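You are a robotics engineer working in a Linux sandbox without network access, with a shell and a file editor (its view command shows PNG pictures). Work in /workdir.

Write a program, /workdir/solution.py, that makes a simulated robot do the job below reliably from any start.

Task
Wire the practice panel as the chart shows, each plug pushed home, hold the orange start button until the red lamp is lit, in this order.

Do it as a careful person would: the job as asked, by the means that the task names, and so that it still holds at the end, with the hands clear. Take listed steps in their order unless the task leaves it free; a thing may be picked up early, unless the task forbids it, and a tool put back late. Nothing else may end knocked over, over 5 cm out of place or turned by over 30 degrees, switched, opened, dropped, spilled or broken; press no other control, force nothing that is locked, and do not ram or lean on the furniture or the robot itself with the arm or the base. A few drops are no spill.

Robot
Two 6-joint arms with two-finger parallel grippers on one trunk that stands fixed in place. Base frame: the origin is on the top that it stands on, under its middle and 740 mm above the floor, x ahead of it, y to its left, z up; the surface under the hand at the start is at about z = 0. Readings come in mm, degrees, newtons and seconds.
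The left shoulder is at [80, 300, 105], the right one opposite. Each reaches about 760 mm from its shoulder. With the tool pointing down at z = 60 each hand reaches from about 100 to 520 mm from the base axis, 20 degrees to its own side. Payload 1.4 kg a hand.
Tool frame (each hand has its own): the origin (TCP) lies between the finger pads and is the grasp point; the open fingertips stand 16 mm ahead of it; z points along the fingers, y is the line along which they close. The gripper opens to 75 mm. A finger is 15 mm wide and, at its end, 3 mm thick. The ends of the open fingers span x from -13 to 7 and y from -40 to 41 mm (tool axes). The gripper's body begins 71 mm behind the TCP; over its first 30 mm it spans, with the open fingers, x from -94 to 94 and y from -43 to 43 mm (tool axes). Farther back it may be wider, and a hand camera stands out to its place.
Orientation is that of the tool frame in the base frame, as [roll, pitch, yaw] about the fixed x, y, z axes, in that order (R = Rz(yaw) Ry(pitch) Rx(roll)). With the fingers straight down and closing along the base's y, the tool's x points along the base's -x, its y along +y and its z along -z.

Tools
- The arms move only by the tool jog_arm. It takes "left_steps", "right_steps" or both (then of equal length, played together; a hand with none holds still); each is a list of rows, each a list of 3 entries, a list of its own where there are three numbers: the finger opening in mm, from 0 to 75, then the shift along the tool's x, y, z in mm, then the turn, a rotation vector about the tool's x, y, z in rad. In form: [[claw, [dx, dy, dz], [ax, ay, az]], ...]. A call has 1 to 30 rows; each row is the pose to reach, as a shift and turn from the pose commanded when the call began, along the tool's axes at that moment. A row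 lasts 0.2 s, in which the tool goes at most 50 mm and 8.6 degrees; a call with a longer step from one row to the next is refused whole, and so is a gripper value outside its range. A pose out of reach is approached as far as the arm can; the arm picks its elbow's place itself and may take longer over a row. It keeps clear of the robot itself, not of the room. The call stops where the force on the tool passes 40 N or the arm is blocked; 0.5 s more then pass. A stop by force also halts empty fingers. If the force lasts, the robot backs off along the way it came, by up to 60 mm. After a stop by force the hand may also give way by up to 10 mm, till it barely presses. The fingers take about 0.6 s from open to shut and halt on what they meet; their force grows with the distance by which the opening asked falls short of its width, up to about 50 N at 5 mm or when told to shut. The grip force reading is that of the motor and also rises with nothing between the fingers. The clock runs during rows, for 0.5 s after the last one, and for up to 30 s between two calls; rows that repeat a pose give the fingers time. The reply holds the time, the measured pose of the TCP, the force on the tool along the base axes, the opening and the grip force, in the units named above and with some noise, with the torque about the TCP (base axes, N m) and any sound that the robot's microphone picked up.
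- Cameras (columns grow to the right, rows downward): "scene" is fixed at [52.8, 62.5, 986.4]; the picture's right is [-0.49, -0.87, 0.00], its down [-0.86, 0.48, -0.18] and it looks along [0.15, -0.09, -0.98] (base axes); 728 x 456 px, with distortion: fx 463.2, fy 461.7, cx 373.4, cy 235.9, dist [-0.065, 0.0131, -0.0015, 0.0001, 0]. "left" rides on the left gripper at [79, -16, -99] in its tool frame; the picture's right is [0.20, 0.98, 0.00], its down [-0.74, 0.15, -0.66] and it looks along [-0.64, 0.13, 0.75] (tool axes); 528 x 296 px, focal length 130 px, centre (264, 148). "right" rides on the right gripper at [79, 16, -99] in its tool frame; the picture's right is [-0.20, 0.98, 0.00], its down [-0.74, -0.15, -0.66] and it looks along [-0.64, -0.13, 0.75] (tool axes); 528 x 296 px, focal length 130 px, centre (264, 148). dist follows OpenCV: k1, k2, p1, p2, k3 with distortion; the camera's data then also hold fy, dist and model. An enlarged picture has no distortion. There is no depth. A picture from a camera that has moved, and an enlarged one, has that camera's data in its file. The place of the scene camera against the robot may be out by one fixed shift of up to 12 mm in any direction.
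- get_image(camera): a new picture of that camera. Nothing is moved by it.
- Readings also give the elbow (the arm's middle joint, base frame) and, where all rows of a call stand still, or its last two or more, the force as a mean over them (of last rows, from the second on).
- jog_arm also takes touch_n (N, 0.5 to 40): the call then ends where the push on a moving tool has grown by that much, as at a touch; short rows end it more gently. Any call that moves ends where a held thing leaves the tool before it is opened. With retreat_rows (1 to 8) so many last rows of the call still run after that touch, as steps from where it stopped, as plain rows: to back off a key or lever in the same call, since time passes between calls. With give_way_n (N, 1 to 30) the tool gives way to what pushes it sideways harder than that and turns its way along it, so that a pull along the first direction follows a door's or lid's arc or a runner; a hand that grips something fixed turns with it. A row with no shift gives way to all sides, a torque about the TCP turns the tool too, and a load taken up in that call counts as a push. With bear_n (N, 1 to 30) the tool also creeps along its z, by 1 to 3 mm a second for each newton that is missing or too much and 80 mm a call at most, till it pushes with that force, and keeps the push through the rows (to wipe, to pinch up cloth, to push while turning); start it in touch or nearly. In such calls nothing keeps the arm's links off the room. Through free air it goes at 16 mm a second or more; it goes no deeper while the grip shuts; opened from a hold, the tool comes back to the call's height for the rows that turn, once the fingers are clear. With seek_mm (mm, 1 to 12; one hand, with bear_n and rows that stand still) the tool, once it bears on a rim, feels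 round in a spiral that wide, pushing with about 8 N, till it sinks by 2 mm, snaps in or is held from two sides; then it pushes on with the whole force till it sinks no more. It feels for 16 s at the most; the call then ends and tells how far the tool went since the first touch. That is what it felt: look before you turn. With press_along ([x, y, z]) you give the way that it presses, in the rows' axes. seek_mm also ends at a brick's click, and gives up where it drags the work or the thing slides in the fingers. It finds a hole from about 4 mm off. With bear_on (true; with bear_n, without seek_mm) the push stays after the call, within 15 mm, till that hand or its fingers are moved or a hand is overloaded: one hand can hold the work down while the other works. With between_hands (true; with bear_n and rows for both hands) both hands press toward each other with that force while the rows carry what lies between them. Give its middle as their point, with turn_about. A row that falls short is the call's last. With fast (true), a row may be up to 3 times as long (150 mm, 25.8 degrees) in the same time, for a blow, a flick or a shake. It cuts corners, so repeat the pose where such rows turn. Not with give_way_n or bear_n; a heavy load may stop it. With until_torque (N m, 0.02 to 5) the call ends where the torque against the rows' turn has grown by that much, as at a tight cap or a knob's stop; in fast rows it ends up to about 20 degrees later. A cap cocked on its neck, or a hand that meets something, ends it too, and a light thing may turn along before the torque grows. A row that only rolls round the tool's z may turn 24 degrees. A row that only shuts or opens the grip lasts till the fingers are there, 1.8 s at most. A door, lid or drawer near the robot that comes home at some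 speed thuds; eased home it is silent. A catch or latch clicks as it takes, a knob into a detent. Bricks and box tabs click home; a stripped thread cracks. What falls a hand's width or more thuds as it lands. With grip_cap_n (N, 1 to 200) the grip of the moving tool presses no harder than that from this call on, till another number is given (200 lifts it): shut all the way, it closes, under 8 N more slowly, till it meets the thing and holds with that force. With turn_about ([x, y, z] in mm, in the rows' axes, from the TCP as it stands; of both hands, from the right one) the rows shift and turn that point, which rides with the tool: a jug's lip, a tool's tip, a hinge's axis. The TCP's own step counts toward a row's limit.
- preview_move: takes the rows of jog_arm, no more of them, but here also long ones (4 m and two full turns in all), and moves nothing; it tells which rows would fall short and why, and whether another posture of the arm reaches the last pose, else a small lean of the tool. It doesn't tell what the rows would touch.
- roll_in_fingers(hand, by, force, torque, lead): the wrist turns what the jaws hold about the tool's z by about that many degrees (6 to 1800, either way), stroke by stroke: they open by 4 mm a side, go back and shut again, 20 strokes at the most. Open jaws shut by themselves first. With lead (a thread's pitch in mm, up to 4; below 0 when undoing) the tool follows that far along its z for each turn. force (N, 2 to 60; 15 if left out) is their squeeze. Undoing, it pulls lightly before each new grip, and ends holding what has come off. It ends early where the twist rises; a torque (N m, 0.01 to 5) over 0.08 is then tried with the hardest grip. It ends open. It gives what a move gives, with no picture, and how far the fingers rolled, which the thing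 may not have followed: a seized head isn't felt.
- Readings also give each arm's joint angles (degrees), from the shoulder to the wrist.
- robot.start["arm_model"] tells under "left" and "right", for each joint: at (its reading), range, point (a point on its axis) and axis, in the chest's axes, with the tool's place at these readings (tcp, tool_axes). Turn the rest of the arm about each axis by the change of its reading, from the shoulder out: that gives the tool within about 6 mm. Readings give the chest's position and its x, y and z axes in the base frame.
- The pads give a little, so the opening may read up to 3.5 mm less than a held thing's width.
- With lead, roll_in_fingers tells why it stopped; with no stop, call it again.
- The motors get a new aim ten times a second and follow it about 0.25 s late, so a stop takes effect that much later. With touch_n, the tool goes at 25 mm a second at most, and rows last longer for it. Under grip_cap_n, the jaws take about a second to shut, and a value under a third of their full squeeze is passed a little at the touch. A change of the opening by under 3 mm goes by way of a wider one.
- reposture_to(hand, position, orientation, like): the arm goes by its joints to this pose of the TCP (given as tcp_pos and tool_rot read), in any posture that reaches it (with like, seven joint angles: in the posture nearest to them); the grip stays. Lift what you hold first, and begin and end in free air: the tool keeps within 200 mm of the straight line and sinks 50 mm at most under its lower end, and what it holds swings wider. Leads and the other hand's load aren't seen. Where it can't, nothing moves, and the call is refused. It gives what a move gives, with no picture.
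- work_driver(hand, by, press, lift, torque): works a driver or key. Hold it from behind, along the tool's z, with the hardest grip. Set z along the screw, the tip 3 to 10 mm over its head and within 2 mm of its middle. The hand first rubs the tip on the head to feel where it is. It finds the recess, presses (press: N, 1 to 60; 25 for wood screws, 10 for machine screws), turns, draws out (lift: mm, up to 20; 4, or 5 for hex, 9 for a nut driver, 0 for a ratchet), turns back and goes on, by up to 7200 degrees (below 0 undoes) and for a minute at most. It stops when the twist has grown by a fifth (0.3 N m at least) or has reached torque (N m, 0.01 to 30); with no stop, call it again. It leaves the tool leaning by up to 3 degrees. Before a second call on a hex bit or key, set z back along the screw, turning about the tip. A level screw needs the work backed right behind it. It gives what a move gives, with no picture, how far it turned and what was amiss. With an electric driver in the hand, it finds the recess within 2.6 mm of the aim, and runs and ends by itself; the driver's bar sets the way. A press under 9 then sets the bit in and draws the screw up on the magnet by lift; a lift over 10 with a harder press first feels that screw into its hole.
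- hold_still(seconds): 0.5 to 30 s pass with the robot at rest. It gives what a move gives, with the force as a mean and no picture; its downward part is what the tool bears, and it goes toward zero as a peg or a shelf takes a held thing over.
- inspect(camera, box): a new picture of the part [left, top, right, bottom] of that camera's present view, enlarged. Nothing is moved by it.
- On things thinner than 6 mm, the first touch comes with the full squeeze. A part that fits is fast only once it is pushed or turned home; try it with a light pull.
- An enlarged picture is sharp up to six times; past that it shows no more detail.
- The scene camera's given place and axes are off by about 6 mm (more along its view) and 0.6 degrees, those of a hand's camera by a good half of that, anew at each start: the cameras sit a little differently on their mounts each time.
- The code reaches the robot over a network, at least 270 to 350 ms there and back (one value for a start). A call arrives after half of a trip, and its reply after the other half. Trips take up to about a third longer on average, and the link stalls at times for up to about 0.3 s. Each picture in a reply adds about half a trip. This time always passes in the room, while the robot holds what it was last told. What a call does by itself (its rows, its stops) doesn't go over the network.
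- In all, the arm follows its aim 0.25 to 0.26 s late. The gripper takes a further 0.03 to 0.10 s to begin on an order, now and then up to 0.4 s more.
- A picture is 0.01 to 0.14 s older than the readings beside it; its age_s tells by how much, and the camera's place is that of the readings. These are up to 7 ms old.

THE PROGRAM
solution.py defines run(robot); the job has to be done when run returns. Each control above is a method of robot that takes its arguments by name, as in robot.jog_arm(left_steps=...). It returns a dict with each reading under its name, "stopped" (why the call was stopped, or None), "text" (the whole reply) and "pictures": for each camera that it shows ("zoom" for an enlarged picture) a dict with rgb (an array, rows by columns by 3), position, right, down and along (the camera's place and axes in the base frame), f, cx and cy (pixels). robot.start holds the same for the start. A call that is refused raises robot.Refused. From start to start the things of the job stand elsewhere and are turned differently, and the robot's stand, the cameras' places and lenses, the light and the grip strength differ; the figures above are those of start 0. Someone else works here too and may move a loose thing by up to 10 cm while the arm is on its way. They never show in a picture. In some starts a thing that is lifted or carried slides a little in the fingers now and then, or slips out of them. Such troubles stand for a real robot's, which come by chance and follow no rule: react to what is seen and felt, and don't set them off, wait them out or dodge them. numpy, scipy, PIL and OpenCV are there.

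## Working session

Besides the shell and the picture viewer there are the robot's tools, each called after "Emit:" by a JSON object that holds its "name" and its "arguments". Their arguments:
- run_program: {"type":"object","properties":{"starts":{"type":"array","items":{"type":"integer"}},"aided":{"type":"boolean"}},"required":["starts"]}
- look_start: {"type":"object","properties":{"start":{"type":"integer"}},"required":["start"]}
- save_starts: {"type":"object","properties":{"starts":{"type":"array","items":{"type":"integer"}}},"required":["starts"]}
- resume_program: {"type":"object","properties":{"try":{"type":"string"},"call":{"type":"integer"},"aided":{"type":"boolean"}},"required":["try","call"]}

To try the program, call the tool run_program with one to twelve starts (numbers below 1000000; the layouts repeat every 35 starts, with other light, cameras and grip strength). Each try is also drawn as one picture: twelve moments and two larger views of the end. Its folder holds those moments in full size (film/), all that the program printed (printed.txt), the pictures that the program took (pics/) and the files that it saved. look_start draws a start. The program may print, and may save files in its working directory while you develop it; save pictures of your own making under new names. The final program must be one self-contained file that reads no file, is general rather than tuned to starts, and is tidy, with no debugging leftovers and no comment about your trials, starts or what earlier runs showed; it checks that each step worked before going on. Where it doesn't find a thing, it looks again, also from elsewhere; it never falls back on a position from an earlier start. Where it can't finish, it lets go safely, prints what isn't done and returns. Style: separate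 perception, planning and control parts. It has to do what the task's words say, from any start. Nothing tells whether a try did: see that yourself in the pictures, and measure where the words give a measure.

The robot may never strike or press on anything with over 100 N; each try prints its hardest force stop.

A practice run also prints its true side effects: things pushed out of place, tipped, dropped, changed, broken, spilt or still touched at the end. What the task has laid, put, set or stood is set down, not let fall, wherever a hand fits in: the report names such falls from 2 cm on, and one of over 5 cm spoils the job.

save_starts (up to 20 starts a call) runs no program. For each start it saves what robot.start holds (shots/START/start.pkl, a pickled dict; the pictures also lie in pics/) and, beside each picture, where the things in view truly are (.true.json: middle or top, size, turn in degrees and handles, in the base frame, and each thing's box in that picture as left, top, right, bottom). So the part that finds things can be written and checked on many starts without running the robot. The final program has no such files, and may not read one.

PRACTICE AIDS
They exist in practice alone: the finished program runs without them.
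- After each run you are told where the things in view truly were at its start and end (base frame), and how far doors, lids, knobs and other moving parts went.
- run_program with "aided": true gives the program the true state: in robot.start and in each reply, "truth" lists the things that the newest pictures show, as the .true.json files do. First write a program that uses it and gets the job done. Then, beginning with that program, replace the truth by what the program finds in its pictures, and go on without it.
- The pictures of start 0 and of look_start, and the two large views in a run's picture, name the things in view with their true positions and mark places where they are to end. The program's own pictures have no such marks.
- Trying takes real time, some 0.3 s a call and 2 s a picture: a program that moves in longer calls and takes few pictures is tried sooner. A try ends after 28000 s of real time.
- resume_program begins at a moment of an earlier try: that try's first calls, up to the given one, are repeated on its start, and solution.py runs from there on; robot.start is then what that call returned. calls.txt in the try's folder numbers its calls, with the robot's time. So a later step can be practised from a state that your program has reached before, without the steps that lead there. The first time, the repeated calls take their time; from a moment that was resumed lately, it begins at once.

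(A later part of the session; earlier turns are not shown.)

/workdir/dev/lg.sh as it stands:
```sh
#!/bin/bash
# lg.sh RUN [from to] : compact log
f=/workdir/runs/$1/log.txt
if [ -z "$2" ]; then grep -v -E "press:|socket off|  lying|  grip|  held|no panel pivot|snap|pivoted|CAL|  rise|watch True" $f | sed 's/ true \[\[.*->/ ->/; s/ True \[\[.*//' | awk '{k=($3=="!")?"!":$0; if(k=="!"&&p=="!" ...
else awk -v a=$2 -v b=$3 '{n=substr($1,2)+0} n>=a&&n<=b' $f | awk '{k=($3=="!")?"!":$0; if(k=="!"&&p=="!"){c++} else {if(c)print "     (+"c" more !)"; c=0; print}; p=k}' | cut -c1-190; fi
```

Emit:
{"name": "run_program", "arguments": {"starts": [1,3,4,5,6,7,9,10,12,13,22,23], "aided": true}}

```text
start 1: the program ran to its end; ended at 1206 s after 564 calls; force stops 1, the hardest at 40 N; side effects: none; picture: runs/026_start1/film.png
truly, at the start (base frame, mm): red lead middle [247.0, 365.0, 3.0]; red plug middle [161.0, 450.0, 6.0], turned -123.0 degrees; red plug middle [135.0, 410.0, 6.0], turned -123.0 degrees; yellow lead middle [189.0, 125.0, 22.0]; yellow plug middle [141.0, 229.0, 6.0], turned -114.0 degrees; yellow plug middle [122.0, 185.0, 6.0], turned -114.0 degrees; green lead middle [222.0, -38.0, 34.0]; green plug middle [126.0, 5.0, 6.0], turned -103.0 degrees; green plug middle [115.0, -42.0, 6.0], turned -103.0 degrees; blue lead middle [296.0, -90.0, 3.0]; blue plug middle [175.0, -94.0, 6.0], turned -77.0 degrees; blue plug middle [186.0, -141.0, 6.0], turned -77.0 degrees; orange start button middle [333.0, 85.0, 62.0], slid to -0.0 (shut 0.0, open 4.0); red run lamp middle [333.0, 35.0, 58.0], turned -90.0 degrees; orange jog button middle [333.0, 137.0, 62.0], slid to -0.0 (shut 0.0, open 4.0); wiring chart middle [566.0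, 97.0, 133.0], turned -86.0 degrees
truly, at the end (base frame, mm): red lead middle [355.0, 191.0, 90.0]; red plug middle [297.0, 186.0, 63.0], turned -159.0 degrees; red plug middle [297.0, 232.0, 63.0], turned -90.0 degrees; yellow lead middle [295.0, 132.0, 83.0]; yellow plug middle [277.0, 85.0, 63.0], turned 136.0 degrees; yellow plug middle [237.0, 186.0, 63.0], turned -89.0 degrees; green lead middle [269.0, 100.0, 98.0]; green plug middle [277.0, 35.0, 63.0], turned -27.0 degrees; green plug middle [233.0, 85.0, 63.0], turned -141.0 degrees; blue lead middle [253.0, 146.0, 101.0]; blue plug middle [237.0, 232.0, 63.0], turned 144.0 degrees; blue plug middle [233.0, 35.0, 63.0], turned -9.0 degrees; orange start button middle [333.0, 85.0, 62.0], slid to -0.0 (shut 0.0, open 4.0); red run lamp middle [333.0, 35.0, 58.0], turned -90.0 degrees; white cam middle [245.0, 585.0, 7.0], turned -87.0 degrees; steel thumb nut middle [315.0, 585.0, 7.0], turned -90.0 degrees
truly, parts that move: orange start button slides from 0 (shut) to 4 (open) mm: -0 at the start, -0 to 4 on the way, -0 at the end; orange jog button slides from 0 (shut) to 4 (open) mm: -0 at the start, -0 to -0 on the way, -0 at the end
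Setback: the yellow plug is not in the fingers.
Setback: the yellow plug is not in the fingers.
Done: the panel is wired and the red lamp was lit.

start 3: the program ran to its end; ended at 1226 s after 603 calls; force stops 0; side effects: none; picture: runs/026_start3/film.png
truly, at the start (base frame, mm): red lead middle [287.0, 320.0, 3.0]; red plug middle [177.0, 267.0, 6.0], turned -51.0 degrees; red plug middle [207.0, 230.0, 6.0], turned -51.0 degrees; yellow lead middle [215.0, 172.0, 3.0]; yellow plug middle [101.0, 132.0, 6.0], turned -59.0 degrees; yellow plug middle [126.0, 91.0, 6.0], turned -59.0 degrees; green lead middle [308.0, -272.0, 3.0]; green plug middle [184.0, -279.0, 6.0], turned -69.0 degrees; green plug middle [202.0, -324.0, 6.0], turned -69.0 degrees; blue lead middle [462.0, -360.0, 3.0]; blue plug middle [342.0, -379.0, 6.0], turned -69.0 degrees; blue plug middle [359.0, -424.0, 6.0], turned -69.0 degrees; orange start button middle [333.0, -115.0, 62.0], slid to -0.0 (shut 0.0, open 4.0); red run lamp middle [333.0, -165.0, 58.0], turned -90.0 degrees; red pointer knob middle [400.0, 345.0, 16.0], turned -90.0 degrees; steel thumb nut middle [315.0, 385.0, 7.0], turned -90.0 degrees
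truly, at the end (base frame, mm): red lead middle [348.0, -9.0, 81.0]; red plug middle [297.0, -14.0, 63.0], turned 145.0 degrees; red plug middle [297.0, 32.0, 63.0], turned -142.0 degrees; yellow lead middle [254.0, -90.0, 91.0]; yellow plug middle [277.0, -115.0, 63.0], turned -1.0 degrees; yellow plug middle [237.0, -14.0, 63.0], turned -151.0 degrees; green lead middle [297.0, -96.0, 91.0]; green plug middle [233.0, -115.0, 63.0], turned 162.0 degrees; green plug middle [277.0, -165.0, 63.0], turned -70.0 degrees; blue lead middle [281.0, -55.0, 109.0]; blue plug middle [233.0, -165.0, 63.0], turned -71.0 degrees; blue plug middle [237.0, 32.0, 63.0], turned 19.0 degrees; orange start button middle [333.0, -115.0, 62.0], slid to -0.0 (shut 0.0, open 4.0); red run lamp middle [333.0, -165.0, 58.0], turned -90.0 degrees; white cam middle [245.0, 505.0, 7.0], turned -82.0 degrees; white cam middle [245.0, 445.0, 7.0], turned -102.0 degrees
truly, parts that move: orange start button slides from 0 (shut) to 4 (open) mm: -0 at the start, -0 to 4 on the way, -0 at the end; orange jog button slides from 0 (shut) to 4 (open) mm: -0 at the start, -0 to -0 on the way, -0 at the end
Setback: the right arm met something on its way.
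Setback: the red lamp did not light.
Done: the panel is wired and the red lamp was lit.

start 4: the program ran to its end; ended at 1608 s after 793 calls; force stops 0; side effects: none; picture: runs/026_start4/film.png
truly, at the start (base frame, mm): red lead middle [259.0, 194.0, 3.0]; red plug middle [142.0, 228.0, 6.0], turned -95.0 degrees; red plug middle [138.0, 180.0, 6.0], turned -95.0 degrees; yellow lead middle [349.0, 201.0, 4.0]; yellow plug middle [235.0, 243.0, 6.0], turned -99.0 degrees; yellow plug middle [228.0, 196.0, 6.0], turned -99.0 degrees; green lead middle [424.0, -211.0, 3.0]; green plug middle [336.0, -198.0, 6.0], turned -90.0 degrees; green plug middle [335.0, -246.0, 6.0], turned -90.0 degrees; blue lead middle [283.0, -280.0, 3.0]; blue plug middle [190.0, -202.0, 6.0], turned -118.0 degrees; blue plug middle [167.0, -244.0, 6.0], turned -118.0 degrees; orange start button middle [333.0, -15.0, 62.0], slid to -0.0 (shut 0.0, open 4.0); red run lamp middle [333.0, -65.0, 58.0], turned -90.0 degrees; red pointer knob middle [400.0, 445.0, 16.0], turned -90.0 degrees; steel thumb nut middle [315.0, 485.0, 7.0], turned -90.0 degrees
truly, at the end (base frame, mm): red lead middle [329.0, 70.0, 84.0]; red plug middle [297.0, 132.0, 63.0], turned -130.0 degrees; red plug middle [297.0, 86.0, 63.0], turned 15.0 degrees; yellow lead middle [233.0, -12.0, 126.0]; yellow plug middle [237.0, 86.0, 63.0], turned -140.0 degrees; yellow plug middle [277.0, -15.0, 63.0], turned -36.0 degrees; green lead middle [235.0, -4.0, 106.0]; green plug middle [277.0, -65.0, 63.0], turned -40.0 degrees; green plug middle [233.0, -15.0, 63.0], turned -30.0 degrees; blue lead middle [280.0, 48.0, 86.0]; blue plug middle [233.0, -65.0, 63.0], turned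 -12.0 degrees; blue plug middle [237.0, 132.0, 63.0], turned -69.0 degrees; orange start button middle [333.0, -15.0, 62.0], slid to -0.0 (shut 0.0, open 4.0); red run lamp middle [333.0, -65.0, 58.0], turned -90.0 degrees; white cam middle [245.0, 485.0, 7.0], turned -87.0 degrees; white cam middle [245.0, 545.0, 7.0], turned -102.0 degrees
truly, parts that move: orange start button slides from 0 (shut) to 4 (open) mm: -0 at the start, -0 to 4 on the way, -0 at the end; orange jog button slides from 0 (shut) to 4 (open) mm: -0 at the start, -0 to -0 on the way, -0 at the end
Setback: no red plug lies under the left hand.
Setback: no red plug lies under the right hand.
Setback: no red plug lies under the right hand.
Setback: the red plug does not lie still.
Setback: the red plug is not in the fingers.
Setback: no red plug lies under the right hand.
Setback: there is no place to turn the plug.
Done: the panel is wired and the red lamp was lit.

start 5: the program ran to its end; ended at 1464 s after 736 calls; force stops 0; side effects: none; picture: runs/026_start5/film.png
truly, at the start (base frame, mm): red lead middle [372.0, 278.0, 4.0]; red plug middle [262.0, 329.0, 6.0], turned -104.0 degrees; yellow lead middle [284.0, 244.0, 3.0]; yellow plug middle [177.0, 187.0, 6.0], turned -73.0 degrees; green lead middle [364.0, -203.0, 3.0]; green plug middle [244.0, -183.0, 6.0], turned -88.0 degrees; green plug middle [246.0, -231.0, 6.0], turned -88.0 degrees; blue lead middle [421.0, -328.0, 3.0]; blue plug middle [310.0, -279.0, 6.0], turned -102.0 degrees; blue plug middle [300.0, -326.0, 6.0], turned -102.0 degrees; orange start button middle [333.0, -15.0, 62.0], slid to -0.0 (shut 0.0, open 4.0); red run lamp middle [333.0, -65.0, 58.0], turned -90.0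 degrees; red pointer knob middle [400.0, 445.0, 16.0], turned -90.0 degrees; steel thumb nut middle [315.0, 485.0, 7.0], turned -90.0 degrees; orange collar middle [415.0, 520.0, 11.0], turned -90.0 degrees; orange jog button middle [333.0, 37.0, 62.0], slid to -0.0 (shut 0.0, open 4.0)
truly, at the end (base frame, mm): red lead middle [351.0, 82.0, 84.0]; red plug middle [297.0, 86.0, 63.0], turned -113.0 degrees; red plug middle [297.0, 132.0, 63.0], turned -120.0 degrees; yellow lead middle [291.0, 3.0, 90.0]; yellow plug middle [277.0, -15.0, 63.0], turned -140.0 degrees; yellow plug middle [237.0, 86.0, 63.0], turned -141.0 degrees; green lead middle [278.0, 3.0, 75.0]; green plug middle [233.0, -15.0, 63.0], turned -176.0 degrees; green plug middle [277.0, -65.0, 63.0], turned -50.0 degrees; blue lead middle [263.0, 58.0, 92.0]; blue plug middle [233.0, -65.0, 63.0], turned -50.0 degrees; orange start button middle [333.0, -15.0, 62.0], slid to -0.0 (shut 0.0, open 4.0); red run lamp middle [333.0, -65.0, 58.0], turned -90.0 degrees; white cam middle [245.0, 485.0, 7.0], turned -87.0 degrees; white cam middle [245.0, 545.0, 7.0], turned -102.0 degrees; white cam middle [245.0, 605.0, 7.0], turned -82.0 degrees
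truly, parts that move: orange start button slides from 0 (shut) to 4 (open) mm: -0 at the start, -0 to 4 on the way, -0 at the end; orange jog button slides from 0 (shut) to 4 (open) mm: -0 at the start, -0 to -0 on the way, -0 at the end
Done: the panel is wired and the red lamp was lit.

start 6: the program ran to its end; ended at 1515 s after 723 calls; force stops 0; side effects: none; picture: runs/026_start6/film.png
truly, at the start (base frame, mm): red lead middle [304.0, 280.0, 3.0]; red plug middle [218.0, 366.0, 6.0], turned -124.0 degrees; red plug middle [191.0, 326.0, 6.0], turned -124.0 degrees; yellow lead middle [198.0, 112.0, 61.0]; yellow plug middle [115.0, 130.0, 6.0], turned -88.0 degrees; yellow plug middle [117.0, 82.0, 6.0], turned -88.0 degrees; green lead middle [259.0, -220.0, 3.0]; green plug middle [160.0, -150.0, 6.0], turned -114.0 degrees; green plug middle [140.0, -194.0, 6.0], turned -114.0 degrees; blue lead middle [464.0, -234.0, 3.0]; blue plug middle [348.0, -196.0, 6.0], turned -97.0 degrees; blue plug middle [344.0, -244.0, 6.0], turned -96.0 degrees; orange start button middle [333.0, -15.0, 62.0], slid to -0.0 (shut 0.0, open 4.0); red run lamp middle [333.0, -65.0, 58.0], turned -90.0 degrees; red pointer knob middle [400.0, 445.0, 16.0], turned -90.0 degrees; steel thumb nut middle [315.0, 485.0, 7.0], turned -90.0 degrees
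truly, at the end (base frame, mm): red lead middle [351.0, 90.0, 76.0]; red plug middle [297.0, 86.0, 63.0], turned -159.0 degrees; red plug middle [297.0, 132.0, 63.0], turned -119.0 degrees; yellow lead middle [307.0, 63.0, 90.0]; yellow plug middle [277.0, -15.0, 63.0], turned 156.0 degrees; yellow plug middle [237.0, 86.0, 63.0], turned 39.0 degrees; green lead middle [235.0, -92.0, 70.0]; green plug middle [233.0, -15.0, 63.0], turned -26.0 degrees; green plug middle [277.0, -65.0, 63.0], turned -52.0 degrees; blue lead middle [290.0, 43.0, 107.0]; blue plug middle [233.0, -65.0, 63.0], turned -81.0 degrees; blue plug middle [237.0, 132.0, 63.0], turned -70.0 degrees; orange start button middle [333.0, -15.0, 62.0], slid to -0.0 (shut 0.0, open 4.0); red run lamp middle [333.0, -65.0, 58.0], turned -90.0 degrees; white cam middle [245.0, 485.0, 7.0], turned -87.0 degrees; white cam middle [245.0, 545.0, 7.0], turned -102.0 degrees
truly, parts that move: orange start button slides from 0 (shut) to 4 (open) mm: -0 at the start, -0 to 4 on the way, -0 at the end; orange jog button slides from 0 (shut) to 4 (open) mm: -0 at the start, -0 to -0 on the way, -0 at the end
Setback: the green plug is not in the fingers.
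Setback: the right arm met something on its way.
Setback: the green plug is not in the fingers.
Setback: the left arm fell short on its way.
Done: the panel is wired and the red lamp was lit.

start 7: the program ran to its end; ended at 1249 s after 607 calls; force stops 0; side effects: none; picture: runs/026_start7/film.png
truly, at the start (base frame, mm): red lead middle [349.0, 329.0, 3.0]; red plug middle [227.0, 321.0, 6.0], turned -73.0 degrees; red plug middle [241.0, 275.0, 6.0], turned -73.0 degrees; yellow lead middle [278.0, 162.0, 3.0]; yellow plug middle [171.0, 220.0, 6.0], turned -107.0 degrees; yellow plug middle [157.0, 175.0, 6.0], turned -107.0 degrees; green lead middle [275.0, -211.0, 3.0]; green plug middle [154.0, -198.0, 6.0], turned -62.0 degrees; green plug middle [177.0, -241.0, 6.0], turned -62.0 degrees; blue lead middle [318.0, -392.0, 3.0]; blue plug middle [198.0, -370.0, 6.0], turned -89.0 degrees; blue plug middle [199.0, -418.0, 6.0], turned -89.0 degrees; orange start button middle [333.0, -65.0, 62.0], slid to -0.0 (shut 0.0, open 4.0); red run lamp middle [333.0, -115.0, 58.0], turned -90.0 degrees; red pointer knob middle [401.0, 396.0, 16.0], turned -87.0 degrees; steel thumb nut middle [315.0, 435.0, 7.0], turned -90.0 degrees
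truly, at the end (base frame, mm): red lead middle [329.0, 7.0, 93.0]; red plug middle [297.0, 36.0, 63.0], turned 140.0 degrees; red plug middle [297.0, 82.0, 63.0], turned -130.0 degrees; yellow lead middle [238.0, -41.0, 82.0]; yellow plug middle [237.0, 36.0, 63.0], turned -152.0 degrees; yellow plug middle [277.0, -65.0, 63.0], turned -59.0 degrees; green lead middle [280.0, -83.0, 110.0]; green plug middle [233.0, -65.0, 63.0], turned -114.0 degrees; green plug middle [277.0, -115.0, 63.0], turned -69.0 degrees; blue lead middle [281.0, -23.0, 103.0]; blue plug middle [233.0, -115.0, 63.0], turned -11.0 degrees; blue plug middle [237.0, 82.0, 63.0], turned -79.0 degrees; orange start button middle [333.0, -65.0, 62.0], slid to -0.0 (shut 0.0, open 4.0); red run lamp middle [333.0, -115.0, 58.0], turned -90.0 degrees; white cam middle [245.0, 495.0, 7.0], turned -102.0 degrees; white cam middle [245.0, 555.0, 7.0], turned -82.0 degrees
truly, parts that move: orange start button slides from 0 (shut) to 4 (open) mm: -0 at the start, -0 to 4 on the way, -0 at the end; orange jog button slides from 0 (shut) to 4 (open) mm: -0 at the start, -0 to -0 on the way, -0 at the end
Setback: no green plug lies under the left hand.
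Setback: no green plug lies under the left hand.
Setback: the right hand cannot take the green plug where it lies.
Setback: there is no place to turn the plug.
Done: the panel is wired and the red lamp was lit.

start 9: the program ran to its end; ended at 1701 s after 764 calls; force stops 4, the hardest at 409 N; side effects: panel blue lead is still touched; picture: runs/026_start9/film.png
truly, at the start (base frame, mm): red lead middle [393.0, 431.0, 3.0]; red plug middle [283.0, 494.0, 6.0], turned -110.0 degrees; red plug middle [282.0, 453.0, 6.0], turned -117.0 degrees; yellow lead middle [331.0, 369.0, 4.0]; yellow plug middle [211.0, 371.0, 6.0], turned -81.0 degrees; yellow plug middle [217.0, 324.0, 6.0], turned -79.0 degrees; green lead middle [370.0, -144.0, 3.0]; green plug middle [263.0, -86.0, 6.0], turned -107.0 degrees; green plug middle [249.0, -132.0, 6.0], turned -107.0 degrees; blue lead middle [218.0, -143.0, 3.0]; blue plug middle [100.0, -171.0, 6.0], turned -65.0 degrees; blue plug middle [120.0, -214.0, 6.0], turned -65.0 degrees; orange start button middle [333.0, 85.0, 62.0], slid to -0.0 (shut 0.0, open 4.0); red run lamp middle [333.0, 35.0, 58.0], turned -90.0 degrees; white cam middle [245.0, 585.0, 7.0], turned -87.0 degrees; steel thumb nut middle [315.0, 585.0, 7.0], turned -90.0 degrees
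truly, at the end (base frame, mm): red lead middle [296.0, 150.0, 101.0]; red plug middle [297.0, 186.0, 63.0], turned 156.0 degrees; red plug middle [297.0, 232.0, 63.0], turned 92.0 degrees; yellow lead middle [282.0, 119.0, 98.0]; yellow plug middle [277.0, 85.0, 63.0], turned 123.0 degrees; yellow plug middle [237.0, 186.0, 63.0], turned -101.0 degrees; green lead middle [296.0, 101.0, 80.0]; green plug middle [277.0, 35.0, 63.0], turned -40.0 degrees; green plug middle [233.0, 85.0, 63.0], turned -76.0 degrees; blue lead middle [209.0, 229.0, 113.0]; blue plug middle [237.0, 232.0, 65.0], turned 68.0 degrees; blue plug middle [236.0, 279.0, 23.0], turned 110.0 degrees; orange start button middle [333.0, 85.0, 62.0], slid to -0.0 (shut 0.0, open 4.0); red run lamp middle [333.0, 35.0, 58.0], turned -90.0 degrees; orange jog button middle [333.0, 137.0, 62.0], slid to -0.0 (shut 0.0, open 4.0); white cam middle [245.0, 585.0, 7.0], turned -87.0 degrees
truly, parts that move: orange start button slides from 0 (shut) to 4 (open) mm: -0 at the start, -0 to -0 on the way, -0 at the end; orange jog button slides from 0 (shut) to 4 (open) mm: -0 at the start, -0 to -0 on the way, -0 at the end
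Setback: the yellow plug is not home in socket START 13.
Setback: the yellow plug is not home in socket START 13.
Setback: the yellow plug is not home in socket START 13.
Setback: the left arm fell short on its way.
Setback: the left arm fell short on its way.
Setback: the yellow plug is not in the fingers.
Setback: no blue plug lies under the left hand.
Setback: the blue plug is not in the fingers.
Setback: the blue plug does not lie still.
dev time cap

start 10: the program ran to its end; ended at 1701 s after 799 calls; force stops 0; side effects: panel red lead a is still touched; picture: runs/026_start10/film.png
truly, at the start (base frame, mm): red lead middle [463.0, 371.0, 3.0]; red plug middle [342.0, 372.0, 6.0], turned -79.0 degrees; red plug middle [351.0, 325.0, 6.0], turned -79.0 degrees; yellow lead middle [257.0, 178.0, 3.0]; yellow plug middle [157.0, 206.0, 6.0], turned -117.0 degrees; yellow plug middle [136.0, 163.0, 6.0], turned -117.0 degrees; green lead middle [260.0, -178.0, 3.0]; green plug middle [139.0, -177.0, 6.0], turned -79.0 degrees; green plug middle [148.0, -224.0, 6.0], turned -79.0 degrees; blue lead middle [390.0, -339.0, 3.0]; blue plug middle [270.0, -317.0, 6.0], turned -89.0 degrees; blue plug middle [271.0, -365.0, 6.0], turned -89.0 degrees; orange start button middle [333.0, -15.0, 62.0], slid to -0.0 (shut 0.0, open 4.0); red run lamp middle [333.0, -65.0, 58.0], turned -90.0 degrees; red pointer knob middle [400.0, 445.0, 16.0], turned -90.0 degrees; steel thumb nut middle [315.0, 485.0, 7.0], turned -90.0 degrees
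truly, at the end (base frame, mm): red lead middle [360.0, 95.0, 117.0]; red plug middle [297.0, 86.0, 86.0], turned -114.0 degrees; red plug middle [297.0, 132.0, 63.0], turned -120.0 degrees; yellow lead middle [287.0, 19.0, 85.0]; yellow plug middle [237.0, 86.0, 63.0], turned -145.0 degrees; yellow plug middle [277.0, -15.0, 65.0], turned 137.0 degrees; green lead middle [277.0, 2.0, 73.0]; green plug middle [233.0, -15.0, 63.0], turned -166.0 degrees; green plug middle [277.0, -65.0, 63.0], turned -36.0 degrees; blue lead middle [278.0, -93.0, 68.0]; blue plug middle [233.0, -65.0, 63.0], turned -10.0 degrees; blue plug middle [271.0, -256.0, 8.0], turned -2.0 degrees; orange start button middle [333.0, -15.0, 62.0], slid to -0.0 (shut 0.0, open 4.0); red run lamp middle [333.0, -65.0, 58.0], turned -90.0 degrees; orange jog button middle [333.0, 37.0, 62.0], slid to -0.0 (shut 0.0, open 4.0); wiring chart middle [565.0, 67.0, 133.0], turned -103.0 degrees
truly, parts that move: orange start button slides from 0 (shut) to 4 (open) mm: -0 at the start, -0 to -0 on the way, -0 at the end; orange jog button slides from 0 (shut) to 4 (open) mm: -0 at the start, -0 to -0 on the way, -0 at the end
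Setback: no yellow plug lies under the right hand.
Setback: the yellow plug does not go into socket START 13.
Setback: the yellow plug is not home in socket START 13.
Setback: the yellow plug is not home in socket START 13.
Setback: the yellow plug is not home in socket START 13.
dev time cap

start 12: the program ran to its end; ended at 1257 s after 590 calls; force stops 0; side effects: none; picture: runs/026_start12/film.png
truly, at the start (base frame, mm): red lead middle [412.0, 355.0, 3.0]; red plug middle [293.0, 377.0, 6.0], turned -89.0 degrees; red plug middle [294.0, 329.0, 6.0], turned -89.0 degrees; yellow lead middle [467.0, 229.0, 3.0]; yellow plug middle [347.0, 248.0, 6.0], turned -88.0 degrees; yellow plug middle [349.0, 201.0, 6.0], turned -88.0 degrees; green lead middle [414.0, -209.0, 3.0]; green plug middle [311.0, -195.0, 6.0], turned -89.0 degrees; green plug middle [311.0, -243.0, 6.0], turned -89.0 degrees; blue lead middle [244.0, -241.0, 3.0]; blue plug middle [153.0, -159.0, 6.0], turned -117.0 degrees; blue plug middle [131.0, -202.0, 6.0], turned -117.0 degrees; orange start button middle [333.0, -15.0, 62.0], slid to -0.0 (shut 0.0, open 4.0); red run lamp middle [333.0, -65.0, 58.0], turned -90.0 degrees; red pointer knob middle [400.0, 445.0, 16.0], turned -90.0 degrees; steel thumb nut middle [315.0, 485.0, 7.0], turned -90.0 degrees
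truly, at the end (base frame, mm): red lead middle [349.0, 81.0, 91.0]; red plug middle [297.0, 86.0, 63.0], turned -159.0 degrees; red plug middle [297.0, 132.0, 63.0], turned -92.0 degrees; yellow lead middle [262.0, -14.0, 96.0]; yellow plug middle [277.0, -15.0, 63.0], turned 135.0 degrees; yellow plug middle [237.0, 86.0, 63.0], turned -131.0 degrees; green lead middle [238.0, 8.0, 111.0]; green plug middle [277.0, -65.0, 63.0], turned -38.0 degrees; green plug middle [233.0, -15.0, 63.0], turned -30.0 degrees; blue lead middle [254.0, 27.0, 84.0]; blue plug middle [233.0, -65.0, 63.0], turned -9.0 degrees; orange start button middle [333.0, -15.0, 62.0], slid to -0.0 (shut 0.0, open 4.0); red run lamp middle [333.0, -65.0, 58.0], turned -90.0 degrees; white cam middle [245.0, 485.0, 7.0], turned -87.0 degrees; white cam middle [245.0, 545.0, 7.0], turned -102.0 degrees; steel thumb nut middle [315.0, 485.0, 7.0], turned -90.0 degrees
truly, parts that move: orange start button slides from 0 (shut) to 4 (open) mm: -0 at the start, -0 to 4 on the way, -0 at the end; orange jog button slides from 0 (shut) to 4 (open) mm: -0 at the start, -0 to -0 on the way, -0 at the end
Done: the panel is wired and the red lamp was lit.

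start 13: the program ran to its end; ended at 1375 s after 688 calls; force stops 0; side effects: none; picture: runs/026_start13/film.png
truly, at the start (base frame, mm): red lead middle [401.0, 362.0, 3.0]; red plug middle [303.0, 434.0, 6.0], turned -115.0 degrees; red plug middle [283.0, 390.0, 6.0], turned -115.0 degrees; yellow lead middle [280.0, 361.0, 3.0]; yellow plug middle [163.0, 397.0, 6.0], turned -75.0 degrees; yellow plug middle [175.0, 350.0, 6.0], turned -75.0 degrees; green lead middle [343.0, -115.0, 3.0]; green plug middle [239.0, -97.0, 6.0], turned -99.0 degrees; green plug middle [232.0, -145.0, 6.0], turned -99.0 degrees; blue lead middle [214.0, -84.0, 3.0]; blue plug middle [96.0, -57.0, 6.0], turned -92.0 degrees; blue plug middle [94.0, -105.0, 6.0], turned -92.0 degrees; orange start button middle [283.0, 85.0, 62.0], slid to -0.0 (shut 0.0, open 4.0); red run lamp middle [283.0, 35.0, 58.0], turned -90.0 degrees; white cam middle [195.0, 585.0, 7.0], turned -87.0 degrees; steel thumb nut middle [265.0, 585.0, 7.0], turned -90.0 degrees
truly, at the end (base frame, mm): red lead middle [300.0, 176.0, 87.0]; red plug middle [247.0, 186.0, 63.0], turned -158.0 degrees; red plug middle [247.0, 232.0, 63.0], turned -80.0 degrees; yellow lead middle [175.0, 83.0, 112.0]; yellow plug middle [187.0, 186.0, 63.0], turned -100.0 degrees; yellow plug middle [227.0, 85.0, 63.0], turned 11.0 degrees; green lead middle [162.0, 77.0, 74.0]; green plug middle [227.0, 35.0, 63.0], turned -20.0 degrees; green plug middle [183.0, 85.0, 63.0], turned 64.0 degrees; blue lead middle [168.0, 150.0, 91.0]; blue plug middle [187.0, 232.0, 63.0], turned 102.0 degrees; blue plug middle [183.0, 35.0, 63.0], turned -154.0 degrees; orange start button middle [283.0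, 85.0, 62.0], slid to -0.0 (shut 0.0, open 4.0); red run lamp middle [283.0, 35.0, 58.0], turned -90.0 degrees; white cam middle [195.0, 585.0, 7.0], turned -87.0 degrees; steel thumb nut middle [265.0, 585.0, 7.0], turned -90.0 degrees
truly, parts that move: orange start button slides from 0 (shut) to 4 (open) mm: -0 at the start, -0 to 4 on the way, -0 at the end; orange jog button slides from 0 (shut) to 4 (open) mm: -0 at the start, -0 to -0 on the way, -0 at the end
Setback: no blue plug lies under the left hand.
Setback: no blue plug lies under the left hand.
Done: the panel is wired and the red lamp was lit.

start 22: the program ran to its end; ended at 1703 s after 735 calls; force stops 0; side effects: panel green lead a is still touched; panel green lead is still touched; picture: runs/026_start22/film.png
truly, at the start (base frame, mm): red lead middle [228.0, 158.0, 3.0]; red plug middle [112.0, 179.0, 6.0], turned -96.0 degrees; red plug middle [107.0, 132.0, 6.0], turned -96.0 degrees; yellow lead middle [405.0, 105.0, 3.0]; yellow plug middle [307.0, 143.0, 6.0], turned -122.0 degrees; yellow plug middle [282.0, 102.0, 6.0], turned -122.0 degrees; green lead middle [284.0, -263.0, 3.0]; green plug middle [159.0, -254.0, 6.0], turned -71.0 degrees; green plug middle [175.0, -299.0, 6.0], turned -71.0 degrees; blue lead middle [398.0, -455.0, 3.0]; blue plug middle [302.0, -380.0, 6.0], turned -117.0 degrees; blue plug middle [281.0, -423.0, 6.0], turned -117.0 degrees; orange start button middle [333.0, -115.0, 62.0], slid to -0.0 (shut 0.0, open 4.0); red run lamp middle [333.0, -165.0, 58.0], turned -90.0 degrees; red pointer knob middle [400.0, 345.0, 16.0], turned -90.0 degrees; steel thumb nut middle [315.0, 385.0, 7.0], turned -90.0 degrees
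truly, at the end (base frame, mm): red lead middle [310.0, 9.0, 80.0]; red plug middle [297.0, -14.0, 63.0], turned 95.0 degrees; red plug middle [297.0, 32.0, 63.0], turned -141.0 degrees; yellow lead middle [301.0, -64.0, 89.0]; yellow plug middle [277.0, -115.0, 63.0], turned -151.0 degrees; yellow plug middle [237.0, -14.0, 63.0], turned -150.0 degrees; green lead middle [298.0, -96.0, 107.0]; green plug middle [234.0, -118.0, 86.0], turned 114.0 degrees; green plug middle [277.0, -165.0, 63.0], turned -71.0 degrees; blue lead middle [284.0, -55.0, 106.0]; blue plug middle [233.0, -165.0, 63.0], turned -80.0 degrees; blue plug middle [237.0, 32.0, 63.0], turned -35.0 degrees; orange start button middle [333.0, -115.0, 62.0], slid to -0.0 (shut 0.0, open 4.0); red run lamp middle [333.0, -165.0, 58.0], turned -90.0 degrees; orange jog button middle [333.0, -63.0, 62.0], slid to -0.0 (shut 0.0, open 4.0); white cam middle [245.0, 385.0, 7.0], turned -87.0 degrees
truly, parts that move: orange start button slides from 0 (shut) to 4 (open) mm: -0 at the start, -0 to -0 on the way, -0 at the end; orange jog button slides from 0 (shut) to 4 (open) mm: -0 at the start, -0 to -0 on the way, -0 at the end
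Setback: no green plug lies under the right hand.
Setback: no green plug lies under the left hand.
Setback: no green plug lies under the right hand.
Setback: no green plug lies under the left hand.
Setback: no green plug lies under the right hand.
Setback: the left arm fell short on its way.
Setback: no green plug lies under the right hand.
Setback: no green plug lies under the left hand.
Setback: no green plug lies under the right hand.
Setback: the left arm fell short on its way.
Setback: the green plug is not in the fingers.
Setback: the left hand cannot take the green plug where it lies.
Setback: the left hand cannot take the green plug where it lies.
Setback: there is no place to turn the plug.
dev time cap

start 23: the program ran to its end; ended at 972 s after 490 calls; force stops 0; side effects: none; picture: runs/026_start23/film.png
truly, at the start (base frame, mm): red lead middle [480.0, 481.0, 3.0]; red plug middle [385.0, 526.0, 6.0], turned -126.0 degrees; red plug middle [357.0, 488.0, 6.0], turned -126.0 degrees; yellow lead middle [555.0, 363.0, 3.0]; yellow plug middle [483.0, 460.0, 6.0], turned -132.0 degrees; yellow plug middle [451.0, 424.0, 6.0], turned -132.0 degrees; green lead middle [324.0, 17.0, 3.0]; green plug middle [223.0, 85.0, 6.0], turned -112.0 degrees; green plug middle [205.0, 40.0, 6.0], turned -112.0 degrees; blue lead middle [65.0, 37.0, 3.0]; blue plug middle [79.0, 158.0, 6.0], turned -175.0 degrees; blue plug middle [31.0, 153.0, 6.0], turned -175.0 degrees; orange start button middle [366.0, 178.0, 62.0], slid to -0.0 (shut 0.0, open 4.0); red run lamp middle [331.0, 143.0, 58.0], turned -135.0 degrees; orange jog button middle [403.0, 215.0, 62.0], slid to -0.0 (shut 0.0, open 4.0); wiring chart middle [577.0, 15.0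, 133.0], turned -131.0 degrees
truly, at the end (base frame, mm): red lead middle [470.0, 243.0, 109.0]; red plug middle [412.0, 275.0, 63.0], turned -114.0 degrees; red plug middle [445.0, 308.0, 63.0], turned -124.0 degrees; yellow lead middle [398.0, 242.0, 95.0]; yellow plug middle [327.0, 218.0, 63.0], turned -36.0 degrees; yellow plug middle [370.0, 317.0, 63.0], turned -85.0 degrees; green lead middle [330.0, 224.0, 85.0]; green plug middle [295.0, 249.0, 63.0], turned 133.0 degrees; green plug middle [291.0, 182.0, 63.0], turned -105.0 degrees; blue lead middle [371.0, 254.0, 105.0]; blue plug middle [260.0, 214.0, 63.0], turned -145.0 degrees; blue plug middle [402.0, 350.0, 63.0], turned -72.0 degrees; orange start button middle [366.0, 178.0, 62.0], slid to -0.0 (shut 0.0, open 4.0); red run lamp middle [331.0, 143.0, 58.0], turned -135.0 degrees; orange jog button middle [403.0, 215.0, 62.0], slid to -0.0 (shut 0.0, open 4.0); wiring chart middle [577.0, 15.0, 133.0], turned -131.0 degrees
truly, parts that move: orange start button slides from 0 (shut) to 4 (open) mm: -0 at the start, -0 to 4 on the way, -0 at the end; orange jog button slides from 0 (shut) to 4 (open) mm: -0 at the start, -0 to -0 on the way, -0 at the end
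Done: the panel is wired and the red lamp was lit.
```

```bash
cd /workdir && dev/lg.sh 026_start9
```

```text
[32 69s] STEP green [[-35, -242, 6, 163, 0], [-21, -196, 6, 163, 0]] -> ('right', 'right', 'RUN X1', [-21, -196], 'cost 19.0 grasp 2.6 open 27 angle 66')
[80 159s] INSERTED RUN X1
[84 172s] STEP green [[23, -203, 6, -178, -1]] -> ('right', 'right', 'START 14', [23, -203], 'cost 24.4 grasp 3.4 open 27 angle 75')
[134 264s] INSERTED START 14
[138 276s] STEP blue [[-53, -205, 6, -161, 0], [-20, -246, 6, -156, 0]] -> ('right', 'right', 'RUN X2', [-20, -246], 'cost 21.7 grasp 3.0 open 27 angle 74')
[189 369s] INSERTED RUN X2
[193 381s] STEP yellow [[-72, 262, 6, -171, -1], [-67, 214, 6, -170, 1]] -> ('left', 'left', 'FUSE 2', [-67, 214], 'cost 21.1 grasp 2.4 open 27 angle 65')
[237 465s] INSERTED FUSE 2
[241 476s] STEP yellow [[-85, 280, 6, 153, 0]] -> ('left', 'left', 'START 13', [-85, 280], 'cost 38.5 grasp 2.5 open 27 angle 66')
[293 579s] INSERTED START 13 False [[-8, -25, 66, 47, 89], [-48, 76, 63, 170, 90]]
[295 592s] CHECK START 13
[299 602s]   examined ('START 13',) 2.4 [[-8, -25, 66, 47, 89], [-48, 76, 63, 170, 90]]
[321 646s] PUSH FAILED
[325 652s] RESEATED ('START 13', np.float64(2.417428576521587)) False [[-8, -25, 66, 46, 90], [-48, 76, 63, 170, 90]]
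[325 652s]   (raise) the yellow plug is not home in socket START 13
[327 666s] CHECK START 13
[331 676s]   examined ('START 13',) 2.5 [[-8, -25, 66, 46, 90], [-48, 76, 63, 170, 90]]
[350 714s] PUSH FAILED
[354 720s] RESEATED ('START 13', np.float64(2.508663218796066)) False [[-8, -25, 66, 46, 89], [-48, 76, 63, 170, 90]]
[354 720s]   (raise) the yellow plug is not home in socket START 13
[356 734s] CHECK START 13
[360 744s]   examined ('START 13',) 2.1 [[-8, -25, 66, 46, 89], [-48, 76, 63, 170, 90]]
[380 784s] PUSH FAILED
[384 790s] RESEATED ('START 13', np.float64(2.119028493016028)) False [[-8, -25, 66, 47, 89], [-48, 76, 63, 170, 90]]
[384 790s]   (raise) the yellow plug is not home in socket START 13
[388 804s] STEP red [[28, 229, 6, 132, 0], [51, 240, 5, 89, 2]] -> ('left', 'left', '+24 V', [28, 229], 'cost 23.9 grasp 8.5 open 27 angle 87')
[439 896s] INSERTED +24 V
[443 908s] STEP red [[49, 240, 5, 114, 1]] -> ('left', 'left', 'FUSE 1', [49, 240], 'cost 25.3 grasp 4.5 open 27 angle 89')
[487 997s] INSERTED FUSE 1
[491 1009s] STEP blue [] -> None
[491 1009s] HANDSEARCH blue
[499 1034s] STEP blue [[90, -164, 7, -92, -1]] -> ('left', 'left', '0 V', [90, -164], 'cost 63.2 grasp 29.6 open 19 angle -68')
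[502 1046s]   (raise) the left arm fell short on its way
[506 1054s] STEP blue [] -> None
[506 1054s] HANDSEARCH blue
[514 1083s] STEP blue [[90, -167, 5, -91, 1]] -> ('left', 'left', '0 V', [90, -167], 'cost 69.0 grasp 27.1 open 19 angle -91')
[516 1092s]   (raise) the left arm fell short on its way
[519 1098s] STEP blue [] -> None
[519 1098s] HANDSEARCH blue
[527 1127s] STEP blue [[90, -167, 6, -90, -2]] -> ('right', 'left', '0 V', [90, -167], 'cost 70.5 grasp 24.6 open 19 angle 121')
[546 1174s] LAID [-206.6    1.4   82.3] [[-134, -28, 6, 147, 0], [-52, -75, 63, -100, 90]]
[550 1183s] STEP blue [[-133, -28, 6, -33, 0]] -> ('left', 'left', '0 V', [-133, -28], 'cost 23.6 grasp 4.5 open 27 angle 64')
[605 1287s] INSERTED 0 V
[607 1298s] CHECK START 13
[611 1308s]   examined ('START 13',) 2.7 [[-8, -25, 66, 56, 90], [-48, 76, 63, 169, 90]]
[622 1329s]   no panel sight_socket
[628 1342s]   ! ['stopped in row 8 (left hand): the force on the tool passed its limit at 409 N (the reading']
[631 1344s]   (raise) the yellow plug is not in the fingers
[638 1364s]   ! ['stopped in row 14 (left hand): the force on the tool passed its limit at 47 N (the reading']
[638 1364s]   (raise) the left arm met something on its way
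[640 1368s]   ! ['stopped in row 6 (left hand): the force on the tool passed its limit at 50 N (the readings']
[640 1368s]   (raise) the left arm met something on its way
[642 1372s]   ! ['stopped in row 4 (left hand): the force on the tool passed its limit at 54 N (the readings']
[642 1372s]   (raise) the left arm met something on its way
[644 1378s]   ! ['heard: pop']
     (+1 more !)
[645 1381s]   (raise) the left arm met something on its way
[646 1383s]   (raise) the left arm cannot draw back
[646 1383s] CHECK +24 V
[649 1390s]   examined ('+24 V',) -0.9 [[12, 76, 63, 66, 90], [12, 122, 63, 3, 90]]
[650 1393s] CHECK 0 V
[654 1402s]   examined ('0 V',) 1.0 [[-48, 122, 64, 0, 90], [-34, 89, 58, 1, 0]]
[655 1407s] CHECK FUSE 1
[657 1409s]   examined ('FUSE 1',) -0.4 [[12, 76, 63, 66, 90], [12, 122, 63, 3, 90]]
[658 1412s] CHECK FUSE 2
[660 1415s]   examined ('FUSE 2',) -0.5 [[-8, -25, 63, 33, 89], [-48, 76, 63, 169, 90]]
[661 1418s] CHECK RUN X1
[665 1429s]   examined ('RUN X1',) 0.6 [[-8, -75, 63, -130, 90], [-52, -25, 63, -166, 90]]
[667 1438s] CHECK RUN X2
[676 1464s]   examined ('RUN X2',) None [[-48, 122, 64, 0, 90], [1, 136, 61, -72, 26]]
[677 1471s] CHECK START 14
[681 1482s]   examined ('START 14',) 0.8 [[-8, -75, 63, -130, 90], [-52, -25, 63, -166, 90]]
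[684 1489s] STEP blue [] -> None
[684 1489s] HANDSEARCH blue
[686 1497s]   (raise) the left arm fell short on its way
[688 1504s]   (raise) the left arm fell short on its way
[689 1511s]   ! ['left hand out of reach, approached as far as the arm can: row 28 (row 28: the arm would me']
     (+1 more !)
[690 1512s]   (raise) the left arm fell short on its way
[706 1567s] STEP blue [[-83, 175, 5, 64, 0], [-59, 103, 61, 159, 2]] -> ('left', 'left', 'RUN X2', [-83, 175], 'cost 38.1 grasp 14.8 open 19 angle 90')
[707 1573s]   ! ['left hand out of reach, approached as far as the arm can: row 21 (row 21: the arm would me']
[713 1584s]   (raise) no blue plug lies under the left hand
[714 1591s] CHECK START 13
[716 1594s]   examined ('START 13',) -0.6 [[-8, -25, 63, 33, 89], [-48, 76, 63, 169, 90]]
[719 1599s] STEP blue [[-25, 148, 58, 158, 0]] -> ('left', 'left', 'RUN X2', [-25, 148], 'cost 35.3 grasp 12.2 open 27 angle 98')
[732 1624s]   (raise) the blue plug is not in the fingers
[737 1631s] STEP blue [] -> None
[737 1631s] HANDSEARCH blue
[744 1655s] STEP blue [[-50, 166, 7, 172, 2]] -> ('left', 'left', 'RUN X2', [-50, 166], 'cost 39.4 grasp 13.9 open 19 angle 88')
[756 1678s]   (raise) the blue plug does not lie still
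[759 1683s] STEP blue [] -> None
[759 1683s] HANDSEARCH blue
[764 1701s] TIME CAP
[764 1701s] cpu 163.9 wall 3122.1
```

```bash
cd /workdir && dev/lg.sh 026_start9 605 646; cat dev/show.py
```

```text
[605 1287s]   rise 0.0
[605 1287s]   rise 0.4
[605 1287s] INSERTED 0 V True [[-48, 122, 63, -31, 89], [-52, -75, 63, -100, 90]]
[607 1298s] CHECK START 13
[609 1302s]   rise 2.7
[611 1308s]   rise 2.6
[611 1308s]   examined ('START 13',) 2.7 [[-8, -25, 66, 56, 90], [-48, 76, 63, 169, 90]]
[614 1318s]   watch True eye [ 105.9 -247.5  124.8] side 0.73 holder az 68
[621 1329s]   grip ang 30.7 back 23.0 sunk 0.0 at [ -4.3 -22.2  89.7]
[622 1329s]   no panel sight_socket
[624 1329s]   socket off [  0.8  -2.7 -14.2] lean 3.3 ang 27.7 back 23.6 sunk -4.4 y-0.0 b0.77 p0.10 v1 | err [ 0.5 -1.4  1.2] truelean 2
[625 1334s]   press: lead [  4.  -14.2  22.3] at [ -7.4 -25.   86.6] F [ 0.8  1.7 17.9] T [-0.06, 0.0, -0.03]
[626 1337s]   press: lead [ 10.4 -25.7  33.8] at [ -9.4 -23.5  84.4] F [-0.8  1.4 22.3] T [-0.15, -0.05, 0.0]
[627 1339s]   press: lead [  9.2 -21.9  30.4] at [ -8.4 -25.1  84.8] F [-0.9  2.4 21.1] T [-0.18, -0.08, -0.03]
[628 1342s]   ! ['stopped in row 8 (left hand): the force on the tool passed its limit at 409 N (the reading']
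[628 1342s]   press: lead [0. 0. 0.] at [ -7.7 -38.2  96.2] F [-2.5  0.7 -0.5] T [-0.13, -0.11, 0.01]
[629 1344s]   press: lead [  0.8 -11.    9.4] at [ -8.5 -33.3  92.4] F [-2.8 -1.1  6.1] T [-0.01, -0.08, -0.01]
[631 1344s]   (raise) the yellow plug is not in the fingers
[635 1350s]   rise -1.0
[635 1350s]   rise 0.9
[638 1364s]   ! ['stopped in row 14 (left hand): the force on the tool passed its limit at 47 N (the reading']
[638 1364s]   (raise) the left arm met something on its way
[640 1368s]   ! ['stopped in row 6 (left hand): the force on the tool passed its limit at 50 N (the readings']
[640 1368s]   (raise) the left arm met something on its way
[642 1372s]   ! ['stopped in row 4 (left hand): the force on the tool passed its limit at 54 N (the readings']
[642 1372s]   (raise) the left arm met something on its way
[644 1378s]   ! ['heard: pop']
     (+1 more !)
[645 1381s]   (raise) the left arm met something on its way
[646 1383s]   (raise) the left arm cannot draw back
[646 1383s] CHECK +24 V
from u2 import *
V=views(sys.argv[1]); cols=int(sys.argv[2]); a=sys.argv[3]
if ',' in a: w=[int(x) for x in a.split(',') if x]; V=[d for d in V if d['n'] in w]
elif a.isdigit(): V=[d for d in V if int(a)<=d['n']<=int(sys.argv[4])]
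else: V=[d for d in V if d['kind']==a][:24]
sheet([mkview(d).rgb for d in V],cols,['%d %s'%(d['n'],d['kind']) for d in V])
```

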